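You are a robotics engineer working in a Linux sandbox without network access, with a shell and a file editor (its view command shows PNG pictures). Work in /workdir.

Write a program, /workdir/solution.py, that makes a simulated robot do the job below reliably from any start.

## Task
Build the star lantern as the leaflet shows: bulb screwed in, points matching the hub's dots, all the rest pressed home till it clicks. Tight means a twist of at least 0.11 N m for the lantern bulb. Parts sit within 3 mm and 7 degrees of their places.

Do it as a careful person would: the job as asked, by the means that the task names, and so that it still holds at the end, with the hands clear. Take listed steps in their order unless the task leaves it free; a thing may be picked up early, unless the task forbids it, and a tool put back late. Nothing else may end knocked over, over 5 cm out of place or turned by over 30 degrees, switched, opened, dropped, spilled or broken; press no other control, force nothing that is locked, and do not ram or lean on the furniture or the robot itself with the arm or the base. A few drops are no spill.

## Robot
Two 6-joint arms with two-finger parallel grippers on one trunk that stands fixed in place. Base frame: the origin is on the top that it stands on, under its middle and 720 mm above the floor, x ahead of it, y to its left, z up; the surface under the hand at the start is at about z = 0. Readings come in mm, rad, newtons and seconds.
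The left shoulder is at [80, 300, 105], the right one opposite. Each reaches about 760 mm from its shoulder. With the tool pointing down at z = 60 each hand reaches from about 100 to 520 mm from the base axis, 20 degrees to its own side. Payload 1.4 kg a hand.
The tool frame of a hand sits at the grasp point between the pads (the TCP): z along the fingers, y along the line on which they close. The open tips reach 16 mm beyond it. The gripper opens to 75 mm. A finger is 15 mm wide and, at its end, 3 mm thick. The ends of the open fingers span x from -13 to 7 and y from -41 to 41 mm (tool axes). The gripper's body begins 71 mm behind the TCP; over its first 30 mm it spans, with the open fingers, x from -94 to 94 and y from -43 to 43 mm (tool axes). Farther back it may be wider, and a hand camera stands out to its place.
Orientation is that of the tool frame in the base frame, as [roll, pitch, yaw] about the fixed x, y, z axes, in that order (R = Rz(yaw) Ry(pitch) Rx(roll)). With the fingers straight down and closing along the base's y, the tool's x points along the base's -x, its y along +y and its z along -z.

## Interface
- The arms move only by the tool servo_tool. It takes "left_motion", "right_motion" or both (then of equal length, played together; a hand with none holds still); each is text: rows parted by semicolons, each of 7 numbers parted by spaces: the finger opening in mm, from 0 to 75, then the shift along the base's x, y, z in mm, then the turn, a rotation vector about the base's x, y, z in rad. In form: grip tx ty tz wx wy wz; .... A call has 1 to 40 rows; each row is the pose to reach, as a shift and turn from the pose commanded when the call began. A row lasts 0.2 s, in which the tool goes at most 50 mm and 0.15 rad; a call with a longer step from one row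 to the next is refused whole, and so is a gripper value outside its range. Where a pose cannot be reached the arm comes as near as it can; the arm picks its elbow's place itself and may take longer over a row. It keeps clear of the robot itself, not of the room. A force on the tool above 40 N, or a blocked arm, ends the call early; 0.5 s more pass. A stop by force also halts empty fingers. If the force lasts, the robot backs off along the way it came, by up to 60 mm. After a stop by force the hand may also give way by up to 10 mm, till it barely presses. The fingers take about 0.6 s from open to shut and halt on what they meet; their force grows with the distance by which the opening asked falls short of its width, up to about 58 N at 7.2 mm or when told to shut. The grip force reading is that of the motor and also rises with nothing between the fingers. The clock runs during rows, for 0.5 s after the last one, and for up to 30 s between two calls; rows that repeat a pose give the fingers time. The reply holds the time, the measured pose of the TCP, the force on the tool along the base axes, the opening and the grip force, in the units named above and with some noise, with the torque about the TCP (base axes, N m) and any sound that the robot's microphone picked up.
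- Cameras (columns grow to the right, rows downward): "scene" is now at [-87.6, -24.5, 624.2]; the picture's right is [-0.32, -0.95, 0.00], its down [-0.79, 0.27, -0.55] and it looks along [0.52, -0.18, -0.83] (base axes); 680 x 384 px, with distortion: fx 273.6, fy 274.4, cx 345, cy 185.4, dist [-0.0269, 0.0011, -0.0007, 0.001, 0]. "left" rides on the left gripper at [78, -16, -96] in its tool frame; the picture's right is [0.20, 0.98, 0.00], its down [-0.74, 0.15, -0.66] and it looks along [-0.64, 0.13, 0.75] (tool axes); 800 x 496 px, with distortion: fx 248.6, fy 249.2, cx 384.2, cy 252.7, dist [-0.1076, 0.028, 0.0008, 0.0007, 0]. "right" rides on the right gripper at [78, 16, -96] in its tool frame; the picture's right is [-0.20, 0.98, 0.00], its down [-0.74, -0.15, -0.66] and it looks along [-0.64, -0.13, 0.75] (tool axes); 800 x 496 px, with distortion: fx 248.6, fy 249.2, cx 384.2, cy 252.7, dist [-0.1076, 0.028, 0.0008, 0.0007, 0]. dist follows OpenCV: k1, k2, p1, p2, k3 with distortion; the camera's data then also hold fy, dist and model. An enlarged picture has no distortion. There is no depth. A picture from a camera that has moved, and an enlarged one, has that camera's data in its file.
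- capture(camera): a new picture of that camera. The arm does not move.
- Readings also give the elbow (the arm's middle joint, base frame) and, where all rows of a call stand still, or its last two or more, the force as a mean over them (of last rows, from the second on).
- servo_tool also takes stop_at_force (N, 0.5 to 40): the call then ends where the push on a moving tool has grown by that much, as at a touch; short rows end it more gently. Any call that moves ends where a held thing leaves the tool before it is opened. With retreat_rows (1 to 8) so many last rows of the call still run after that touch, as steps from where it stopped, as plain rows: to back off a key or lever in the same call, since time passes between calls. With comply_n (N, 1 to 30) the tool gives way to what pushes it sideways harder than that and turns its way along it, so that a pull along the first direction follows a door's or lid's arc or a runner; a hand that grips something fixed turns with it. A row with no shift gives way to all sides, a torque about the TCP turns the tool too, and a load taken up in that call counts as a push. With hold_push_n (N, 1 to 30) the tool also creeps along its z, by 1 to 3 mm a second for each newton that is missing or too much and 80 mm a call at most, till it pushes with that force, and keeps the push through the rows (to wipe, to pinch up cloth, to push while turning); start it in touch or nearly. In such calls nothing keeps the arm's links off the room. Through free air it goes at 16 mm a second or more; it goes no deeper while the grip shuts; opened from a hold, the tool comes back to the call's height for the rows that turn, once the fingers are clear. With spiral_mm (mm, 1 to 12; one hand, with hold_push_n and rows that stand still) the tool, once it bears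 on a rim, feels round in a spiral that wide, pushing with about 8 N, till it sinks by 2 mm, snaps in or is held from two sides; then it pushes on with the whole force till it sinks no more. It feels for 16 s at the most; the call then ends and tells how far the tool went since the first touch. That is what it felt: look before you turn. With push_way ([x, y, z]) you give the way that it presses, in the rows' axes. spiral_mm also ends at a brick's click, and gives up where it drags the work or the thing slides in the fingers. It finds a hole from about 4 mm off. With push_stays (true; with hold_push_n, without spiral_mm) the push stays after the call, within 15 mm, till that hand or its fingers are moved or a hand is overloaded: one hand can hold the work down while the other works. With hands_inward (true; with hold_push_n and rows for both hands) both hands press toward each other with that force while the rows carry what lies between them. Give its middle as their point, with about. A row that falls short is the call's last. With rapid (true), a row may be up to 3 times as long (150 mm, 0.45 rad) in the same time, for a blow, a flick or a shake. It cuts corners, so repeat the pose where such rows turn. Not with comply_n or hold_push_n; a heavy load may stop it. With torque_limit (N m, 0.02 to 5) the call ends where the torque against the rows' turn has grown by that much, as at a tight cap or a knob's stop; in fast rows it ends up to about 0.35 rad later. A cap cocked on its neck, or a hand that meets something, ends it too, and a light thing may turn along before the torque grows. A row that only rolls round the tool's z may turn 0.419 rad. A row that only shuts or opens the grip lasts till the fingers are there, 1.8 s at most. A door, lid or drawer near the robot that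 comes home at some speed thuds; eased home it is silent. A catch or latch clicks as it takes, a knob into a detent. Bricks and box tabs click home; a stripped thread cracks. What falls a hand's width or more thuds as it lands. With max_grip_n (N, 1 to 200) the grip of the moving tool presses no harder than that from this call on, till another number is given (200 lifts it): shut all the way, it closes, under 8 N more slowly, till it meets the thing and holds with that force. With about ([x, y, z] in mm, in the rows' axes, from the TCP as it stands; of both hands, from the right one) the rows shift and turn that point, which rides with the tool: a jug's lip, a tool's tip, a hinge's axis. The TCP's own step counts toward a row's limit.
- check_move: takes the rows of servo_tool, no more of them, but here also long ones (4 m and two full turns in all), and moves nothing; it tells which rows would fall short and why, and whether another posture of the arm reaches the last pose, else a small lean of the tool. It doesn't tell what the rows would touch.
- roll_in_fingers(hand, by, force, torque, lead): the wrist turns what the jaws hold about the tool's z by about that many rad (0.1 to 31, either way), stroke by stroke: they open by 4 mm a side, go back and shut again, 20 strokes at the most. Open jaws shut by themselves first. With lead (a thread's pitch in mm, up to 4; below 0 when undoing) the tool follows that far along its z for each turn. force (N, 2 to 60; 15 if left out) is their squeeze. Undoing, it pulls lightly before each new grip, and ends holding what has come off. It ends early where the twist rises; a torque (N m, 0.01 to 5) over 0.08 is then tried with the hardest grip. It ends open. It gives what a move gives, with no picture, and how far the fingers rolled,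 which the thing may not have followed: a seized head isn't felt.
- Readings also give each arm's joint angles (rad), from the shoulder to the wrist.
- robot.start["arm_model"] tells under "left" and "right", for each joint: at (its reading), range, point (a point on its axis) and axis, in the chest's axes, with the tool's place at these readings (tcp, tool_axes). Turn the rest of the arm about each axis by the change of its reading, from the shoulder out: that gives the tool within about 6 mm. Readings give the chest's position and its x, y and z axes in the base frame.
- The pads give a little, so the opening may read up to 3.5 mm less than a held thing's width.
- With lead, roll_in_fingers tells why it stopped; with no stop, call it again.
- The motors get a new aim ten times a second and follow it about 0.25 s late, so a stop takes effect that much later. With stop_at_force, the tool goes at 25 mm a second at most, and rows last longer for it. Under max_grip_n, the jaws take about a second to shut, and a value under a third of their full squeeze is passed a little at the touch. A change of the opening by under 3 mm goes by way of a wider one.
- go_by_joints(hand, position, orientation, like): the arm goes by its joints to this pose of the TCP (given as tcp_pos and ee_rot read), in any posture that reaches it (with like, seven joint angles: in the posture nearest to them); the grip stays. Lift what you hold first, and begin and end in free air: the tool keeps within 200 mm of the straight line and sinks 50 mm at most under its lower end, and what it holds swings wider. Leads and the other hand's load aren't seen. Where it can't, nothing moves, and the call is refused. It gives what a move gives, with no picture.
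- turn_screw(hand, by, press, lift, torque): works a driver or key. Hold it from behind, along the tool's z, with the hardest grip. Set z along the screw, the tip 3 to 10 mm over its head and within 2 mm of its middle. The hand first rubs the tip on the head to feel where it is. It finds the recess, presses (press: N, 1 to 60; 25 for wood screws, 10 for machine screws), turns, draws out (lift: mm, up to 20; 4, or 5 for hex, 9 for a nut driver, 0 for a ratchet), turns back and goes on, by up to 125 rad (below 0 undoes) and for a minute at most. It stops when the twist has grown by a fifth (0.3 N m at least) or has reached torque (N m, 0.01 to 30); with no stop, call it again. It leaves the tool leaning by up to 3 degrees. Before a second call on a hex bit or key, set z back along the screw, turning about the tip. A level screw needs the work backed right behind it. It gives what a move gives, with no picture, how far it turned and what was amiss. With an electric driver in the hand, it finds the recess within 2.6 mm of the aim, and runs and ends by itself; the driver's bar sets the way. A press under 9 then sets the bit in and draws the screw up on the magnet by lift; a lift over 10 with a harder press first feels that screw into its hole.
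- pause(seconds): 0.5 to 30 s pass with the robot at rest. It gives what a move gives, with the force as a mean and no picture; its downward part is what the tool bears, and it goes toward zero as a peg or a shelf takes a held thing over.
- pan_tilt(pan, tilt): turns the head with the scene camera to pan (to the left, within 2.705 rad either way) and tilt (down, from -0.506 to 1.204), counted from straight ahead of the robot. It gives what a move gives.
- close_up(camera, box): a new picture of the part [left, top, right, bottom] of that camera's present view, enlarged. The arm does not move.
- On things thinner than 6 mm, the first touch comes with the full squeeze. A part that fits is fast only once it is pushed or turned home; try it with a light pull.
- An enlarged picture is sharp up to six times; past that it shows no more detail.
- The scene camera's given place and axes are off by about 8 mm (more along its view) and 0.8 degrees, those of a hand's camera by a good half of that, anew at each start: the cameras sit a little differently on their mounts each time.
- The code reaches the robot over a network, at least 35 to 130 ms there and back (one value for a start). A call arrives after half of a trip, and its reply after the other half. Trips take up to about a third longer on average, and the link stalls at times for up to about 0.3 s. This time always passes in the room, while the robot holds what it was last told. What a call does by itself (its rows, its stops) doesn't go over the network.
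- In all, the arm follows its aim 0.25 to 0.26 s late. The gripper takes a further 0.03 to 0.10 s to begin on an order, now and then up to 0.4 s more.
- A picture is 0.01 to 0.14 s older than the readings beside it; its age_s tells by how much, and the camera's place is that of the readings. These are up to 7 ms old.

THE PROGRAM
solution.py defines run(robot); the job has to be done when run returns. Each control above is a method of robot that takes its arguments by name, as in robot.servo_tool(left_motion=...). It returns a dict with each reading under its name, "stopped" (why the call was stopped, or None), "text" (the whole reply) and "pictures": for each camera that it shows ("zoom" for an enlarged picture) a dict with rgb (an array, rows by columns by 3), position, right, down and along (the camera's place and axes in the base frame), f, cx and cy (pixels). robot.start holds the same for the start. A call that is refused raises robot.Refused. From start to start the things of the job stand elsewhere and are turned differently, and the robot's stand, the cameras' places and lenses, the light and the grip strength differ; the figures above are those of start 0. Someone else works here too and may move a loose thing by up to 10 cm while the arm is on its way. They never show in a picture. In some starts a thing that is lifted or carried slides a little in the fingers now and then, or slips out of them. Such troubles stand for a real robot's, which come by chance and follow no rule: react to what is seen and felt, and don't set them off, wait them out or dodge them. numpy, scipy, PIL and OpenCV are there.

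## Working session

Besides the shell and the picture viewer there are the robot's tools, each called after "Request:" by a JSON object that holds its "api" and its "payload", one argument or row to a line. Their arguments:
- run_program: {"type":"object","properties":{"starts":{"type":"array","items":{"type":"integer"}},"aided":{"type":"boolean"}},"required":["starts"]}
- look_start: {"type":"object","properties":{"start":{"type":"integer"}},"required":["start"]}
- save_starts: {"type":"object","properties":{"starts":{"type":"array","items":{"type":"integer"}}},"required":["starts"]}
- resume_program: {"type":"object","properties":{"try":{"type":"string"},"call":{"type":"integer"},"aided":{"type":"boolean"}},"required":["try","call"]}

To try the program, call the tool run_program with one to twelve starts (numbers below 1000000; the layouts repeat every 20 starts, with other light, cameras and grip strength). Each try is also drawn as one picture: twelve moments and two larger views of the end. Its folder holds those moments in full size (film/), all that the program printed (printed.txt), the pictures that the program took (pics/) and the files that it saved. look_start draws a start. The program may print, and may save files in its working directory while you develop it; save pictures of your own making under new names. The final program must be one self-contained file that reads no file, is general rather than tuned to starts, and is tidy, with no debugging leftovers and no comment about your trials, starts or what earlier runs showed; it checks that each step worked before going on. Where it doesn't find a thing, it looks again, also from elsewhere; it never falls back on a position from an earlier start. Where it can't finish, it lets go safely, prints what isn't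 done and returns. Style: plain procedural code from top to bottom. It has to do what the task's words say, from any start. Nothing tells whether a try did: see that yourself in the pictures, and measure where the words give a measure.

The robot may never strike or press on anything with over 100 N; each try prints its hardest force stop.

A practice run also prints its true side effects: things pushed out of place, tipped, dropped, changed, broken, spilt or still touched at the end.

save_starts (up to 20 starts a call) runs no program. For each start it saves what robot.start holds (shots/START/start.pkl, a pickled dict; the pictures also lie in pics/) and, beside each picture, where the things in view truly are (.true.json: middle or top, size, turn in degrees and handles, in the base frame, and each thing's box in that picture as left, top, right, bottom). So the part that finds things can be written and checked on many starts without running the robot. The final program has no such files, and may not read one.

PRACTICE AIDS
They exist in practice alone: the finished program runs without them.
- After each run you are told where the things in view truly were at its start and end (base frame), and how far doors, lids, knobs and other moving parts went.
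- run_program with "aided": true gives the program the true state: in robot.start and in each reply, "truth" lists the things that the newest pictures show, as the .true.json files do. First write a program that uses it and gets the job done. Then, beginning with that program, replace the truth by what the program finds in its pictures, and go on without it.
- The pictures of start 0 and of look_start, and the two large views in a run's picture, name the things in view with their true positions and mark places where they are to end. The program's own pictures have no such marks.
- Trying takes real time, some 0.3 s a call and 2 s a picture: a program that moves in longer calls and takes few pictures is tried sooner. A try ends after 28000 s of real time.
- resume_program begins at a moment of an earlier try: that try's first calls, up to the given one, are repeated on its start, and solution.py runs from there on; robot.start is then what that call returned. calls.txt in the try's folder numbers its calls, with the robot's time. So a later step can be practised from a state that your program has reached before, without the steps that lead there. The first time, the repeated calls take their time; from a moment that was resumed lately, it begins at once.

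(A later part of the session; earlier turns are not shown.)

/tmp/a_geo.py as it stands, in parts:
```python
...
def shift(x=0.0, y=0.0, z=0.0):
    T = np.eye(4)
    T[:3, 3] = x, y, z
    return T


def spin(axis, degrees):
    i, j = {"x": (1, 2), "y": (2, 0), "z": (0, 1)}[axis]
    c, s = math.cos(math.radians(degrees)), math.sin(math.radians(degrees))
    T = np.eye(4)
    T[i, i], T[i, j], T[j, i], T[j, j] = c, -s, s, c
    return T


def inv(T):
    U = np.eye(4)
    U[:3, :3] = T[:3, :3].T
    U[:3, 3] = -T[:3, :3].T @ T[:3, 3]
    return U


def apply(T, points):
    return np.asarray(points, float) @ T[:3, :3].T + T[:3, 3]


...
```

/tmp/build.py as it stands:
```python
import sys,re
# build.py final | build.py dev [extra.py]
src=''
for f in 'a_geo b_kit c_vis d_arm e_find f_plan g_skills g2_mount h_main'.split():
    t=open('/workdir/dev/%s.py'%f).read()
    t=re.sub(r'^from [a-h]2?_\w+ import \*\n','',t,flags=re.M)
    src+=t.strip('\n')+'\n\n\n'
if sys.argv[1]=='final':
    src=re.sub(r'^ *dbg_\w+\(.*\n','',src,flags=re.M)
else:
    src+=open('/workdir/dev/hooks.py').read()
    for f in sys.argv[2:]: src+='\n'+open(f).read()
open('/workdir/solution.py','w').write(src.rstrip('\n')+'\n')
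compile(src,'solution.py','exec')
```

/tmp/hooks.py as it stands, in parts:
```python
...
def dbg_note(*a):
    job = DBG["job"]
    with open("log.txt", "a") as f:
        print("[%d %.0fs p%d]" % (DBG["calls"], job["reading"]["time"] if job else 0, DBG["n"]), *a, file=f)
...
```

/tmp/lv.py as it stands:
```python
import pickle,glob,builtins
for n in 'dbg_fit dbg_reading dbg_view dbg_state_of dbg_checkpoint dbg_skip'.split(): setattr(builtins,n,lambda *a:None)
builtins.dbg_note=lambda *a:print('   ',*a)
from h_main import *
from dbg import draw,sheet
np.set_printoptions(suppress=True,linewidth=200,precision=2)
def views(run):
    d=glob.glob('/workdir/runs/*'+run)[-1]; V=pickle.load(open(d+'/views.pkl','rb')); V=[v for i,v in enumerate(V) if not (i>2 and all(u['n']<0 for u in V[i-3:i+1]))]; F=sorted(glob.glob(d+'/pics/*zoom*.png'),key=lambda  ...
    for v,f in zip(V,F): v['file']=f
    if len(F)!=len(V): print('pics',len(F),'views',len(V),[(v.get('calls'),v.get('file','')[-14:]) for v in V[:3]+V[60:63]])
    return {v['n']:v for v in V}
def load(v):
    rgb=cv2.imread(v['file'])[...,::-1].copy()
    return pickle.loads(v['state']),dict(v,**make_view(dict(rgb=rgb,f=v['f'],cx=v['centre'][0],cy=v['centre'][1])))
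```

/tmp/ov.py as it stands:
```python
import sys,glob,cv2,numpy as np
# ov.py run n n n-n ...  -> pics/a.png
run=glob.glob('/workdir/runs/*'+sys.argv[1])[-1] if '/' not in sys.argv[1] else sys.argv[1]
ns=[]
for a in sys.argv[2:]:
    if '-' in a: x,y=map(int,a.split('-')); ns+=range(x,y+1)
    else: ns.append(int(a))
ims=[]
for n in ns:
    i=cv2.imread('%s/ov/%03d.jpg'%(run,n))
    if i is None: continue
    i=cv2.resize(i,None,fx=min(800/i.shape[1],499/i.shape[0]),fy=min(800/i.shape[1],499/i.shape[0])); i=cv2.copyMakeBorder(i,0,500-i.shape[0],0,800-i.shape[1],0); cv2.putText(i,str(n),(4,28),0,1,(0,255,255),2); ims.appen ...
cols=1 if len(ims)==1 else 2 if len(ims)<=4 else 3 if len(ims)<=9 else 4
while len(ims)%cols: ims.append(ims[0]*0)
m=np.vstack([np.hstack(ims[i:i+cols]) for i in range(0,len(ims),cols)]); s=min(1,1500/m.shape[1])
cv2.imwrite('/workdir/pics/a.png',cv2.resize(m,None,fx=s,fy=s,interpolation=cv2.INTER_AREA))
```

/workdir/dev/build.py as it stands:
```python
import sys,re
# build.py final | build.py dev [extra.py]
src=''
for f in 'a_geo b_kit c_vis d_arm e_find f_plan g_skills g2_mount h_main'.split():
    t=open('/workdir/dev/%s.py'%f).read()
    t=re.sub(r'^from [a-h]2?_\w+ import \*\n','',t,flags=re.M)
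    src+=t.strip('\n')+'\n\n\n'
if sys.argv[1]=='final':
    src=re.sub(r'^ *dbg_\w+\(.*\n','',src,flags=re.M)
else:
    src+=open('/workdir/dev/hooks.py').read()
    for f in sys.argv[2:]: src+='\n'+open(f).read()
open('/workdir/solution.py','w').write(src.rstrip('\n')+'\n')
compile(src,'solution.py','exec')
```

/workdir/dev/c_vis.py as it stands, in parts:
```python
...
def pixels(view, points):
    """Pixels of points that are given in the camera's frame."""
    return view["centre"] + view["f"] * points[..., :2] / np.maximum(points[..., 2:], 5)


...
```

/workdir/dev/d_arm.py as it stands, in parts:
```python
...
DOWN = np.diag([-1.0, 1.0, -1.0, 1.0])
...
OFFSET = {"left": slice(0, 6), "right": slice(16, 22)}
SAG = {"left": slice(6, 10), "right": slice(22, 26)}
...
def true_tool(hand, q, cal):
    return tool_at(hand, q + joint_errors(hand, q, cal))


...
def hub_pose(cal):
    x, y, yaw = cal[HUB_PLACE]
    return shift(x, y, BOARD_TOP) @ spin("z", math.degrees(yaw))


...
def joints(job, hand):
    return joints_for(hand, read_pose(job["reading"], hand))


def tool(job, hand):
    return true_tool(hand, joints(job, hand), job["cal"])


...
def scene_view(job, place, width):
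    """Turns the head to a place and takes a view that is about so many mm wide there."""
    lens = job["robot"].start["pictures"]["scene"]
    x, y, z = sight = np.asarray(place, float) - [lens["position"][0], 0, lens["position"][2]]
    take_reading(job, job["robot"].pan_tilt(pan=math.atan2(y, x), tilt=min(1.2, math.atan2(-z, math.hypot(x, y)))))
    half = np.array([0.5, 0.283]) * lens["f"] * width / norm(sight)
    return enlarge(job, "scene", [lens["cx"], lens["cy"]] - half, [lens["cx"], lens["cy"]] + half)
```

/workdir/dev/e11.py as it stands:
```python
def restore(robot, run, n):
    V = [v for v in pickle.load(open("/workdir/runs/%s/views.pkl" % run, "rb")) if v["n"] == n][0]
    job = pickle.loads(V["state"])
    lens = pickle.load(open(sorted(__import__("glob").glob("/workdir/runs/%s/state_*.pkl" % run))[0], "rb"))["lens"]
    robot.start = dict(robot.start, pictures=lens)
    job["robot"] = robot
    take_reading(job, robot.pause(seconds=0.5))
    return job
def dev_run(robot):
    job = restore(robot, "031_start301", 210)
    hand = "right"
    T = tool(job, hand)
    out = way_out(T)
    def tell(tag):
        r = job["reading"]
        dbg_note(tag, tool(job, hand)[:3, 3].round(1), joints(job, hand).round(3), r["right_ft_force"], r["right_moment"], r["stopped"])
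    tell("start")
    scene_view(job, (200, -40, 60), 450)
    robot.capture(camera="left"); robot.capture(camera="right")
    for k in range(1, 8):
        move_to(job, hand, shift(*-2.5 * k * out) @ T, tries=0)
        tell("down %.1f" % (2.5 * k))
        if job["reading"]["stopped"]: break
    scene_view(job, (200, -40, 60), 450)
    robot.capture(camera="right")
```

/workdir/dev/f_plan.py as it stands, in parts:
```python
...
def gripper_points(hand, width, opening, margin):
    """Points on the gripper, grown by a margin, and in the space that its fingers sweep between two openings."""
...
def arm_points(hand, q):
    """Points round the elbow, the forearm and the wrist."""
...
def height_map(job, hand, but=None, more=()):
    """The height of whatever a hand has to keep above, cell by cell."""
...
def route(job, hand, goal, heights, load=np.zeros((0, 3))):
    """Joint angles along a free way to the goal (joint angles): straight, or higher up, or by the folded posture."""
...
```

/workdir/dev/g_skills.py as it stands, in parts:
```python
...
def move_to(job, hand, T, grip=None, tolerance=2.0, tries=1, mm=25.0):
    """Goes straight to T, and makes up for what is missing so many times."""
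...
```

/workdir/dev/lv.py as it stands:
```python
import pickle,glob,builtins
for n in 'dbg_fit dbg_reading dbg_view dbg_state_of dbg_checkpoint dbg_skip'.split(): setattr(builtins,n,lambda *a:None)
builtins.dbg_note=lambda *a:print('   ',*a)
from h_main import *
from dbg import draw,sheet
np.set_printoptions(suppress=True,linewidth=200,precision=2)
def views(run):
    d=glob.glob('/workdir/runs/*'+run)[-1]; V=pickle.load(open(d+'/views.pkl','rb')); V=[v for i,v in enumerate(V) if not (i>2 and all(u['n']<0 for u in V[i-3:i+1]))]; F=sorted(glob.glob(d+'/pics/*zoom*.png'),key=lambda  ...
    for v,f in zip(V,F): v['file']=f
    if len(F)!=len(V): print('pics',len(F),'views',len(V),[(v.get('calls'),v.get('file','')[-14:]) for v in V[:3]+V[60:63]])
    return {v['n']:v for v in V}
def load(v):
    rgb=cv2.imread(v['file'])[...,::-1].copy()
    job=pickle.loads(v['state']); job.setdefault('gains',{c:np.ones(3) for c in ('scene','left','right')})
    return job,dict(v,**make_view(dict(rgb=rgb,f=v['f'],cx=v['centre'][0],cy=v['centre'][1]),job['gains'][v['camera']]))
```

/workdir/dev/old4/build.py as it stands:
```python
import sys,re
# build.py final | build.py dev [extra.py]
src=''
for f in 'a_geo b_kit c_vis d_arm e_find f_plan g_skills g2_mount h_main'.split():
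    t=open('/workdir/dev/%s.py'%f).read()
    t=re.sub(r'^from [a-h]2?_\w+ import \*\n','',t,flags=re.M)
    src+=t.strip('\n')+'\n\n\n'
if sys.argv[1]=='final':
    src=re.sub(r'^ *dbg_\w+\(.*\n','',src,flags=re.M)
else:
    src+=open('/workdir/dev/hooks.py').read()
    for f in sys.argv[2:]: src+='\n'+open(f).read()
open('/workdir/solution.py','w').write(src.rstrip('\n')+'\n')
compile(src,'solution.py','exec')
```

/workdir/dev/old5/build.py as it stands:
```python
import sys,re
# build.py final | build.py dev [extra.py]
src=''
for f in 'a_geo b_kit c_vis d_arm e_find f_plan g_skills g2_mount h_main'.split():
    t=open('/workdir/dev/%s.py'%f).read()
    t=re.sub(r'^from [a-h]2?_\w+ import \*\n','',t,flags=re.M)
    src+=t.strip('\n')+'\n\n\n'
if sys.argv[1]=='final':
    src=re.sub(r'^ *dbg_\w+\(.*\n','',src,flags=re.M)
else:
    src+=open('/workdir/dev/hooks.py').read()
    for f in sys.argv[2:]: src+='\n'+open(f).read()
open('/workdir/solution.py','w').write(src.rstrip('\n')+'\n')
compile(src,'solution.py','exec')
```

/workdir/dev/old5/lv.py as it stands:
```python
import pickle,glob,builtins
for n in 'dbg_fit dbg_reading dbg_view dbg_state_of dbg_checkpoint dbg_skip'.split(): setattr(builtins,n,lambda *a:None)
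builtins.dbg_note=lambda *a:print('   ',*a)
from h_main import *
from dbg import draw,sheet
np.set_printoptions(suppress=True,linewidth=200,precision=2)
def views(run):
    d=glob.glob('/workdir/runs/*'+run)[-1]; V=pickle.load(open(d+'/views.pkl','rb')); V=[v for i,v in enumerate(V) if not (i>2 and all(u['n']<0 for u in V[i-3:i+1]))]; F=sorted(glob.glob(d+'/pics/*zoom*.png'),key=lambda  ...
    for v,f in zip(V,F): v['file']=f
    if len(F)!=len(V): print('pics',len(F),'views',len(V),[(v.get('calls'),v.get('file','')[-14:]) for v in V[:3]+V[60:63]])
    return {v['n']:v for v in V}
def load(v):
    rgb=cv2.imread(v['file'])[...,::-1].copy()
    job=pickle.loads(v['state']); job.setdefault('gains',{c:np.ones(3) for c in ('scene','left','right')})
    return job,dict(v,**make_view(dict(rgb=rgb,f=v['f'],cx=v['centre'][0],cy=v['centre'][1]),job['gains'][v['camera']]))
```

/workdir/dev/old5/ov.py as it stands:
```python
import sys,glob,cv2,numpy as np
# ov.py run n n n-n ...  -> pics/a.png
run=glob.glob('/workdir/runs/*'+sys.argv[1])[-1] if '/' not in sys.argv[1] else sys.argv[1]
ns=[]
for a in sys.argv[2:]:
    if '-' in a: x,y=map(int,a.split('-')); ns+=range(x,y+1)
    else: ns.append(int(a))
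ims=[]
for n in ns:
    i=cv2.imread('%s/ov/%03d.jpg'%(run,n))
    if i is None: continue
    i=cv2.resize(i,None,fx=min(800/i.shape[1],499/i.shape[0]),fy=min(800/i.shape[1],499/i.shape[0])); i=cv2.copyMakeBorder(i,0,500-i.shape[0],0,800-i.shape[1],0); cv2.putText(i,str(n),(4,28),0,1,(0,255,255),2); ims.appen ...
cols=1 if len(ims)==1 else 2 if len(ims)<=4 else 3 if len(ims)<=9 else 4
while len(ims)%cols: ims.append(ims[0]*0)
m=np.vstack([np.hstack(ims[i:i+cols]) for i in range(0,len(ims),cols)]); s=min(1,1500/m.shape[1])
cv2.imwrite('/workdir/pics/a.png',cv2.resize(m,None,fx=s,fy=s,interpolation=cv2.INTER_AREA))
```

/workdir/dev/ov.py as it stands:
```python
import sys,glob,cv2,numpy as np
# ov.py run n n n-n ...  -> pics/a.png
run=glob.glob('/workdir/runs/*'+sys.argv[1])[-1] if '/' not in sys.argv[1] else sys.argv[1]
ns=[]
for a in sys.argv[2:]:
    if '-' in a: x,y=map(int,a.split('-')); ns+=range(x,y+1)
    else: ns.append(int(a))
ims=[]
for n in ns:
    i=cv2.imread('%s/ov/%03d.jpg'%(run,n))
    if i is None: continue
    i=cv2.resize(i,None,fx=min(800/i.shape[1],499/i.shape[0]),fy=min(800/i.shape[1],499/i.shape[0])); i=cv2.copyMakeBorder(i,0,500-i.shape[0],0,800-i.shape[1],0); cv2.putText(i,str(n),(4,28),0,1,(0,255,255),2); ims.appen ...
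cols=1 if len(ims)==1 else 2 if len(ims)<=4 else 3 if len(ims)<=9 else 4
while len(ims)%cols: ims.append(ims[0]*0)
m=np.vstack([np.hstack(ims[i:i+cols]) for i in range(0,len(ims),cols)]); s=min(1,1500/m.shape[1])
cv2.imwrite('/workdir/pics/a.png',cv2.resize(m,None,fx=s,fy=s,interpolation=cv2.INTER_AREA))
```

View /workdir/pics/a.png

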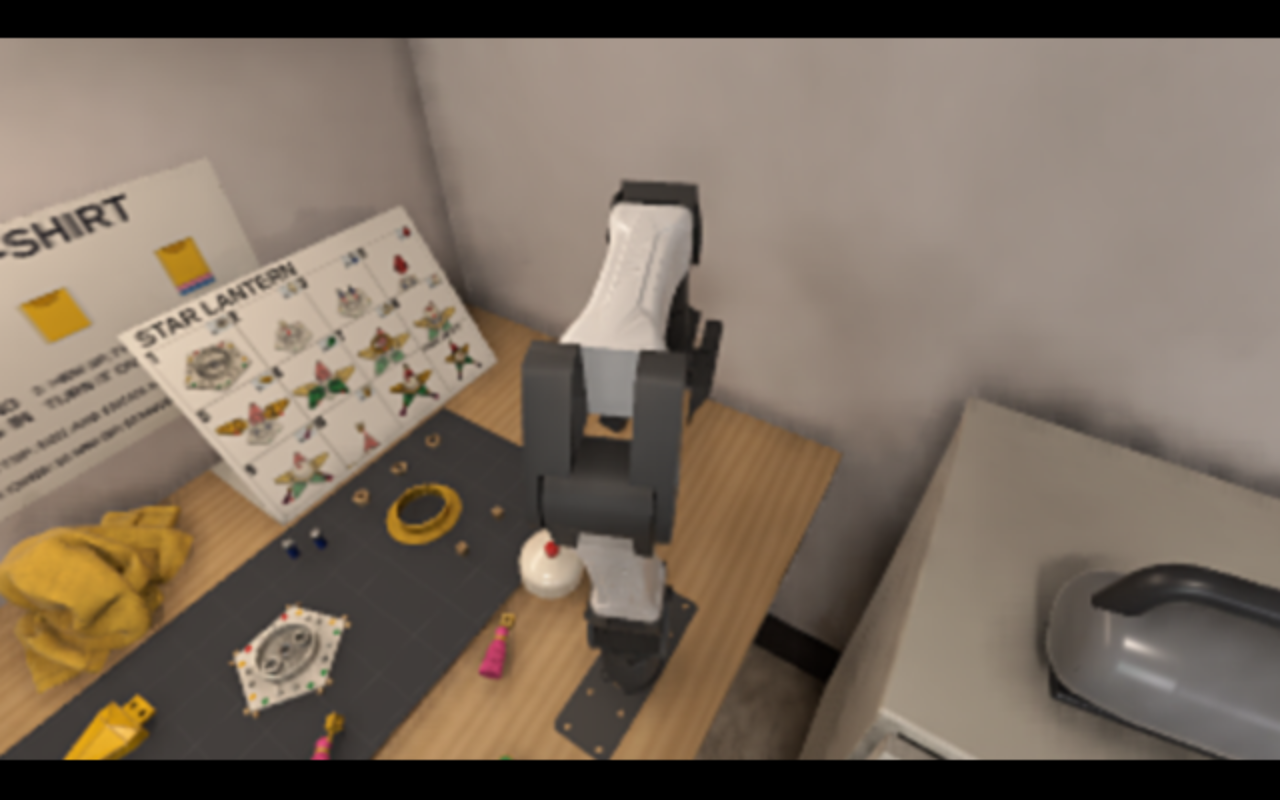

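```bash
cd /workdir/dev; ./r <<'EOF'
from lv import *
V=views('031_start311')
job,v=load(V[43])
goal=np.array([-1.04650856,0.39824076,1.38172087,1.32413692,1.54273866,-0.03372269])
print(joints(job,'right').round(3),job['right']['lead'].round(3),job['reading']['right_joint angles'])
P=route(job,'right',goal,height_map(job,'right'))
for q in P: print(q.round(2),true_tool('right',q,job['cal'])[:3,3].round(),arm_points('right',q)[:,1].min().round(),arm_points('right',q)[:,2].max().round())
print(job['cal'][OFFSET['right']].round(3), job['cal'][SAG['right']].round(3))
print(job['reading']['text'])
EOF
```

```text
[-1.48  0.32  1.5   1.29  1.56 -0.03] [-0.01  0.01 -0.01 -0.01 -0.01 -0.01] [-1.477, 0.323, 0.0, 1.496, 1.295, 1.557, -0.026]
[-1.05  0.4   1.38  1.32  1.54 -0.03] [ 225. -586.  115.] -683.0 356.0
[-0.   -0.    0.01  0.03  0.03  0.03] [-0.    0.    0.01 -0.  ]
time: 71.0
left_tcp_pos: [210.3, 453.9, 196.6]
left_ee_rot: [-3.138, 0.285, -2.344]
left_ft_force: [1.4, 2.2, 2.3]
left_moment: [-0.01, 0.05, 0.02]
left_finger_gap: 69.9
left_grasp_force: 0.0
left_joint angles: [-0.799, -0.267, 0.0, 1.756, 1.368, 1.567, -0.002]
left_elbow: [26.0, 264.1, 360.1]
right_tcp_pos: [90.9, -617.3, 112.0]
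right_ee_rot: [3.128, 0.028, 1.691]
right_ft_force: [0.8, 10.1, -3.4]
right_moment: [0.06, 0.1, -0.09]
right_finger_gap: 74.9
right_grasp_force: 0.1
right_joint angles: [-1.477, 0.323, 0.0, 1.496, 1.295, 1.557, -0.026]
right_elbow: [70.0, -402.9, 355.0]
right joints allow a turn about the tool's z of: [2.094, -2.094]
chest position: [-0.1, 0.1, 105.0]
chest axes: [[1.0, 0.0, 0.0], [0.0, 1.0, 0.0], [0.0, 0.0, 1.0]]
head pan, tilt: [0.293, 0.665]
```

```bash
cd /workdir/dev; ./r <<'EOF'
from lv import *
import glob
out=[]
for d in sorted(glob.glob('/workdir/runs/02[0-9]_*')+glob.glob('/workdir/runs/03[01]_*')+glob.glob('/workdir/runs/016_start11')):
    try: V=pickle.load(open(d+'/views.pkl','rb'))
    except: continue
    best=[]
    for v in V:
        if v['n']<0 or 'state' not in v: continue
        job=pickle.loads(v['state'])
        if not job.get('hub_found'): continue
        q=joints(job,'right'); a=arm_points('right',q); h=job['cal'][39]
        g=apply(tool(job,'right'),gripper_points('right',75,75,0))[:,1].min()
        best.append((round(a[:,1].min()-h),round(g-h),v['n'],q.round(2),job['reading']['right_ft_force'],round(h)))
    if best: out.append((min(best,key=lambda b:b[0]),d[-13:]))
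for b,d in sorted(out,key=lambda x:x[0][0])[:22]: print(d,*b)
EOF
```

```text
s/023_start62 -640 -631 161 [-0.63 -0.22  2.62  0.04  0.85  0.87] [-0.5, 0.9, 3.4] 152
/030_start114 -635 -619 207 [-0.46  0.02  2.47 -0.11  0.96  1.08] [4.4, -3.3, -1.3] 159
s/016_start11 -629 -610 321 [-0.97  0.76  1.07  1.48  1.31  0.95] [1.1, -0.7, 2.5] -102
s/020_start36 -625 -618 81 [-0.85  0.89  0.82  1.18  1.19  0.76] [-6.3, 8.9, -3.0] -104
/030_start100 -612 -608 49 [-1.49  0.31  1.5   1.27  1.55  0.03] [0.3, 0.2, 1.8] -103
/031_start311 -612 -609 43 [-1.48  0.32  1.5   1.3   1.56 -0.03] [0.8, 10.1, -3.4] -102
s/020_start15 -610 -605 194 [-0.96  0.68  1.33  1.12  1.12  0.18] [1.3, -0.8, 1.5] -102
s/023_start55 -610 -607 186 [-0.96  0.67  1.34  1.12  1.13  0.18] [1.3, -1.9, 1.3] -102
/026_start115 -610 -607 190 [-0.96  0.67  1.33  1.11  1.12  0.18] [-1.6, 4.6, -1.5] -102
/030_start204 -593 -597 150 [-0.86  0.42  1.48  1.3   1.5   0.98] [4.4, -4.0, 1.2] -52
/031_start310 -593 -594 42 [-1.47  0.24  1.59  1.27  1.57  0.  ] [0.8, 6.6, -2.2] -100
/026_start114 -582 -426 51 [ 1.15 -0.37  2.15  1.23  1.54 -0.79] [1.2, -2.2, -1.6] 159
/030_start247 -582 -583 44 [-1.46  0.24  1.6   1.31  1.56  0.01] [0.0, 8.3, -4.1] -108
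/031_start307 -581 -594 5 [-1.08  0.38  1.4   1.35  1.57 -1.08] [-1.1, 0.3, 0.7] -102
s/020_start14 -580 -428 52 [ 1.13 -0.36  2.13  1.25  1.54 -0.79] [2.8, 3.7, 2.5] 160
s/023_start14 -579 -426 53 [ 1.13 -0.36  2.13  1.24  1.54 -0.78] [-0.5, 0.6, -0.6] 158
s/025_start14 -579 -424 52 [ 1.14 -0.36  2.12  1.24  1.55 -0.78] [3.1, 2.0, 1.8] 158
/030_start103 -576 -574 42 [-1.48  0.57  1.14  1.39  1.59  0.02] [0.6, 7.7, -4.8] -196
/030_start208 -571 -571 42 [-1.48  0.58  1.12  1.45  1.57  0.03] [-0.9, 10.7, -4.6] -201
/030_start209 -571 -568 45 [-1.46  0.58  1.12  1.41  1.58 -0.03] [-0.9, 11.4, -3.8] -202
/031_start308 -571 -569 41 [-1.48  0.58  1.12  1.46  1.57  0.03] [-0.2, 12.3, -3.5] -201
/026_start116 -570 -568 176 [-0.76  0.77  1.06  1.29  1.53  0.96] [-1.9, 2.0, -1.8] -104
```

```bash
cd /workdir/dev; ./r <<'EOF'
from lv import *
ims=[]
for run,n in (('030_start100',49),('031_start311',43),('031_start310',42),('030_start247',44)):
    V=views(run); job,v=load(V[n]); im=v['rgb'][...,::-1].copy()
    H=hub_pose(job['cal'])
    for z,c in ((-9,(0,255,255)),):
        for x in range(-600,300,10):
            for y in (-640,-600):
                p=apply(inv(v['pose']),apply(H,[x,y,z]))
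                if p[2]>20:
                    u=pixels(v,p[None])[0]; cv2.circle(im,(int(u[0]),int(u[1])),2,c,-1)
    cv2.putText(im,run,(4,28),0,1,(0,255,255),2)
    ims.append(cv2.resize(im,(750,468)))
cv2.imwrite('/workdir/pics/a.png',np.vstack([np.hstack(ims[:2]),np.hstack(ims[2:])]))
EOF
```

```text
(no output)
```

View /workdir/pics/a.png

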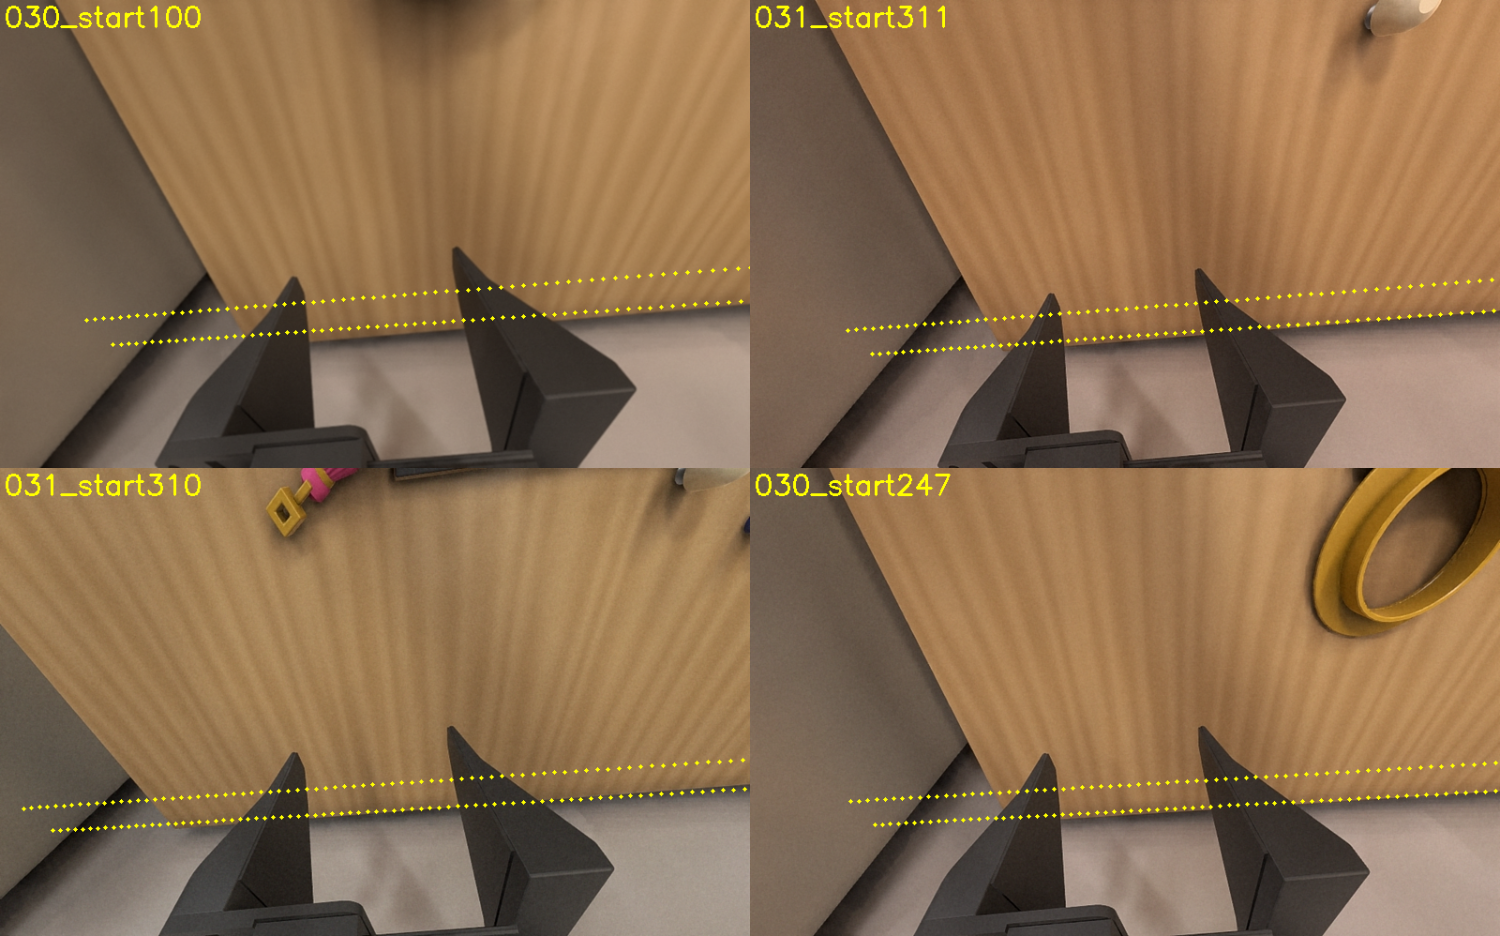

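```bash
cd /workdir/dev; cat > e12.py <<'EOF'
exec(open("/workdir/dev/e11.py").read().split("def dev_run")[0])
def dev_run(robot):
    job = restore(robot, "031_start311", 43)
    hand = "right"
    def tell(tag):
        r = job["reading"]
        dbg_note(tag, tool(job, hand)[:3, 3].round(1), joints(job, hand).round(3), r["right_ft_force"], r["right_moment"], r["stopped"], arm_points(hand, joints(job, hand))[:, 1].min().round())
    tell("start")
    scene_view(job, (100, -700, 280), 700)
    T = tool(job, hand)
    move_to(job, hand, shift(y=60) @ T, tries=0, mm=8.0); tell("in")
    for swing in (-1.48, -1.3, -1.1, -0.9):
        T = shift(60, -300) @ spin("z", math.degrees(swing)) @ shift(240, 0, 113) @ DOWN
        move_to(job, hand, T, tries=0); tell("swing")
        for k in range(1, 26):
            move_to(job, hand, T @ shift(-10 * k), tries=0, mm=5.0)
            tell("out %d" % (10 * k))
            if job["reading"]["stopped"] or "leant" in job["reading"]["text"]: break
        scene_view(job, (200, -700, 280), 700)
        move_to(job, hand, T, tries=0, mm=10.0)
EOF
python3 build.py dev e12.py
```

```text
(no output)
```

Request:
{"api": "resume_program", "payload": {
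  "try": "031_start311",
  "call": 70
}}

```text
start 311: the program ran to its end; ended at 154 s after 65 calls; force stops 0; side effects: none; picture: runs/033_start311/film.png
truly, at the start (base frame, mm): red star point middle [450.0, 236.0, 22.0], turned 121.0 degrees; yellow star point middle [459.0, 59.0, 22.0], turned 5.0 degrees; yellow star point middle [320.0, 297.0, 18.0], turned 80.0 degrees; green star point middle [137.0, 154.0, 13.0], turned -10.0 degrees; green star point middle [94.0, -112.0, 13.0], turned -161.0 degrees; lantern bulb middle [247.0, -506.0, 17.0], turned 4.0 degrees; short battery middle [497.0, -181.0, 24.0], turned 39.0 degrees; short battery middle [480.0, -209.0, 24.0], turned -94.0 degrees; locking ring middle [405.0, -315.0, 19.0], turned -90.0 degrees; lantern dome middle [201.0, -343.0, 36.0], turned -149.0 degrees; tassel middle [195.0, -236.0, 12.0], turned -155.0 degrees; tassel middle [262.0, -57.0, 18.0], turned 32.0 degrees; hanging loop middle [276.0, -430.0, 30.0], turned -90.0 degrees; lantern hub middle [377.0, -100.0, 19.0], turned -90.0 degrees; black project board middle [385.0, -100.0, 15.0], turned -90.0 degrees; star lantern leaflet middle [653.0, -410.0, 133.0], turned -90.0 degrees
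truly, at the end (base frame, mm): red star point middle [450.0, 236.0, 22.0], turned 121.0 degrees; yellow star point middle [459.0, 59.0, 22.0], turned 5.0 degrees; yellow star point middle [320.0, 297.0, 18.0], turned 80.0 degrees; lantern bulb middle [247.0, -506.0, 17.0], turned 4.0 degrees; locking ring middle [405.0, -315.0, 19.0], turned -90.0 degrees; lantern dome middle [201.0, -343.0, 36.0], turned -149.0 degrees; hanging loop middle [276.0, -430.0, 30.0], turned -90.0 degrees; star lantern leaflet middle [653.0, -410.0, 133.0], turned -90.0 degrees; black project board middle [385.0, -100.0, 15.0], turned -90.0 degrees
```

```bash
cd /workdir/runs/033_start311; grep -v moved log.txt | cut -c1-200 | grep -B3 -A1 -E "TEXT|swing|start" | head -50; cd /workdir/dev; python3 ov.py 033_start311 1-4
```

```text
[1 72s p0] start [  86.7 -608.1  112.4] [-1.478  0.323  1.496  1.295  1.555 -0.027] [-0.4, 5.6, -1.5] [0.04, 0.09, -0.06] None -714.0
[4 77s p1] in [  85.1 -549.5  111.5] [-1.463  0.1    1.772  1.244  1.557 -0.017] [-0.5, -4.0, 2.4] [0.07, 0.06, 0.02] None -656.0
[5 78s p1] swing [  82.4 -538.9  113.8] [-1.478  0.046  1.818  1.237  1.543 -0.025] [0.6, -3.8, 1.9] [0.07, 0.07, -0.02] None -643.0
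[6 79s p1] out 10 [  81.9 -549.5  112. ] [-1.481  0.087  1.782  1.234  1.545 -0.033] [1.1, 4.2, -2.1] [0.04, 0.08, -0.06] None -654.0
--
[10 84s p1] out 50 [  85.8 -589.6  112.6] [-1.481  0.241  1.599  1.263  1.543 -0.033] [0.1, 3.6, -2.0] [-0.04, -0.06, -0.01] None -694.0
[11 86s p1] out 60 [  86.8 -598.6  113. ] [-1.481  0.276  1.553  1.274  1.543 -0.03 ] [-0.2, 4.3, -2.2] [-0.07, -0.03, -0.02] None -703.0
[12 87s p1] out 70 [  87.9 -608.7  113.1] [-1.48   0.314  1.504  1.283  1.543 -0.031] [0.4, 4.8, -2.5] [-0.06, -0.02, -0.04] None -713.0
[13 87s p1] TEXT None the right forearm leant on something, up to 13 N [0.7, 0.3, 1.3] [-0.8, 12.4, -2.6]
[13 88s p1] out 80 [  87.1 -601.5  120. ] [-1.479  0.333  1.461  1.358  1.545 -0.036] [-0.8, 12.4, -2.6] [0.28, 0.03, -0.03] None -715.0
[14 88s p1] TEXT None the right forearm leant on something, up to 13 N [0.7, 1.7, 1.1] [-0.5, 12.0, -2.8]
[16 89s p2] TEXT None the right forearm leant on something, up to 13 N [0.8, 1.7, 0.6] [-0.1, -3.6, 2.4]
[17 93s p2] swing [ 123.5 -533.9  112.4] [-1.305  0.044  1.824  1.221  1.542 -0.033] [-0.1, -1.4, -0.4] [-0.09, 0.0, 0.07] None -633.0
[18 94s p2] out 10 [ 127.3 -543.2  110.5] [-1.299  0.09   1.784  1.224  1.545 -0.033] [-2.3, 6.3, -4.3] [-0.04, -0.01, 0.02] None -644.0
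--
[23 100s p2] out 60 [ 140.  -589.3  112.3] [-1.299  0.277  1.555  1.27   1.545 -0.037] [-0.7, 6.0, -3.3] [-0.1, 0.04, -0.06] None -690.0
[24 101s p2] out 70 [ 143.1 -599.7  112.4] [-1.299  0.32   1.499  1.284  1.543 -0.034] [-1.0, 4.8, -1.9] [-0.07, 0.02, 0.04] None -701.0
[25 103s p2] out 80 [ 145.5 -608.9  113.5] [-1.3    0.356  1.445  1.299  1.543 -0.035] [-0.2, 4.7, -2.3] [-0.06, 0.01, 0.01] None -710.0
[26 103s p2] TEXT None the right forearm leant on something, up to 9 N [0.8, 1.8, 0.6] [-2.0, 10.3, -2.2]
[26 104s p2] out 90 [ 143.9 -602.4  120.6] [-1.299  0.38   1.394  1.379  1.543 -0.034] [-2.0, 10.3, -2.2] [0.29, 0.16, 0.06] None -712.0
[27 104s p2] TEXT None the right forearm leant on something, up to 9 N [1.0, 1.5, 1.1] [-3.0, 9.9, -2.0]
[29 105s p3] TEXT None the right forearm leant on something, up to 9 N [0.6, 0.2, 0.5] [1.3, -4.9, 1.9]
[30 109s p3] swing [ 170.5 -517.2  111.1] [-1.099  0.051  1.821  1.219  1.545 -0.028] [-2.7, 3.6, -2.6] [-0.09, -0.04, 0.01] None -613.0
[31 110s p3] out 10 [ 174.4 -524.3  111. ] [-1.099  0.086  1.785  1.224  1.543 -0.031] [-2.3, 4.7, -3.5] [-0.08, -0.01, -0.05] None -620.0
--
[39 120s p3] out 90 [ 209.9 -594.9  113.6] [-1.099  0.402  1.382  1.32   1.545 -0.03 ] [1.9, -1.1, 0.6] [0.04, -0.09, -0.04] None -692.0
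[40 121s p3] out 100 [ 214.4 -603.2  113.5] [-1.099  0.438  1.331  1.332  1.544 -0.032] [0.5, -0.5, 0.5] [0.02, -0.01, -0.03] None -700.0
[41 122s p3] out 110 [ 217.9 -611.1  112.9] [-1.1    0.481  1.271  1.354  1.543 -0.04 ] [-2.6, 6.4, -3.0] [-0.08, -0.01, -0.05] None -708.0
[42 122s p3] TEXT None the right forearm leant on something, up to 6 N [0.8, 0.5, -0.3] [-3.1, 7.8, -2.2]
[42 123s p3] out 120 [ 217.4 -610.   117.1] [-1.099  0.518  1.206  1.422  1.543 -0.037] [-3.1, 7.8, -2.2] [0.19, 0.1, 0.05] None -713.0
[43 123s p3] TEXT None the right forearm leant on something, up to 6 N [1.4, 1.2, 0.3] [-3.4, 8.4, -2.5]
[45 124s p4] TEXT None the right forearm leant on something, up to 6 N [0.6, 1.3, 0.7] [0.9, -3.1, 1.4]
[46 129s p4] swing [ 209.1 -490.4  113. ] [-0.908  0.04   1.825  1.223  1.541 -0.03 ] [-2.2, 1.4, -1.2] [-0.04, -0.09, 0.01] None -583.0
[47 130s p4] out 10 [ 215.8 -496.4  111.2] [-0.899  0.083  1.788  1.226  1.543 -0.034] [-4.1, 4.5, -1.5] [0.04, -0.04, -0.04] None -590.0
```

View /workdir/pics/a.png

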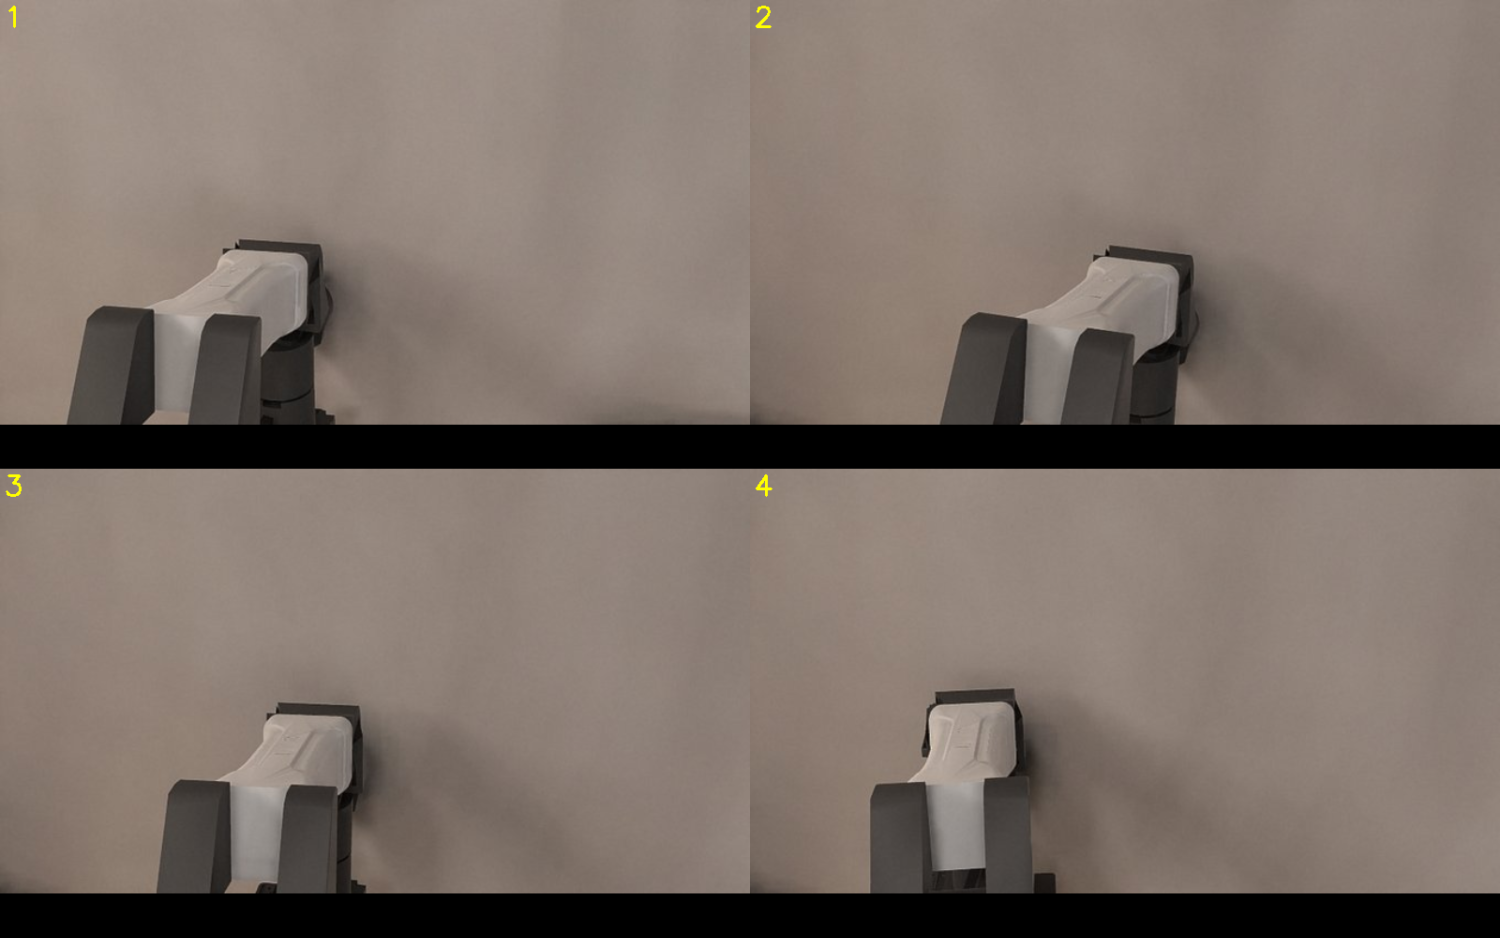

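```bash
cd /workdir/dev; ./r <<'EOF'
import cv2,os,numpy as np
d='/workdir/runs/031_start311/film/'; F=sorted(os.listdir(d)); print(F)
ims=[cv2.resize(cv2.imread(d+F[i])[60:340,240:640],None,fx=1.9,fy=1.9,interpolation=cv2.INTER_CUBIC) for i in (3,6,9,0)]
cv2.imwrite('/workdir/pics/a.png',np.clip(np.vstack([np.hstack(ims[:2]),np.hstack(ims[2:])])*1.4,0,255).astype(np.uint8))
EOF
```

```text
['00_0s.png', '01_36s.png', '02_72s.png', '03_110s.png', '04_161s.png', '05_227s.png', '06_279s.png', '07_391s.png', '08_542s.png', '09_673s.png', '10_790s.png', '11_915s.png']
```

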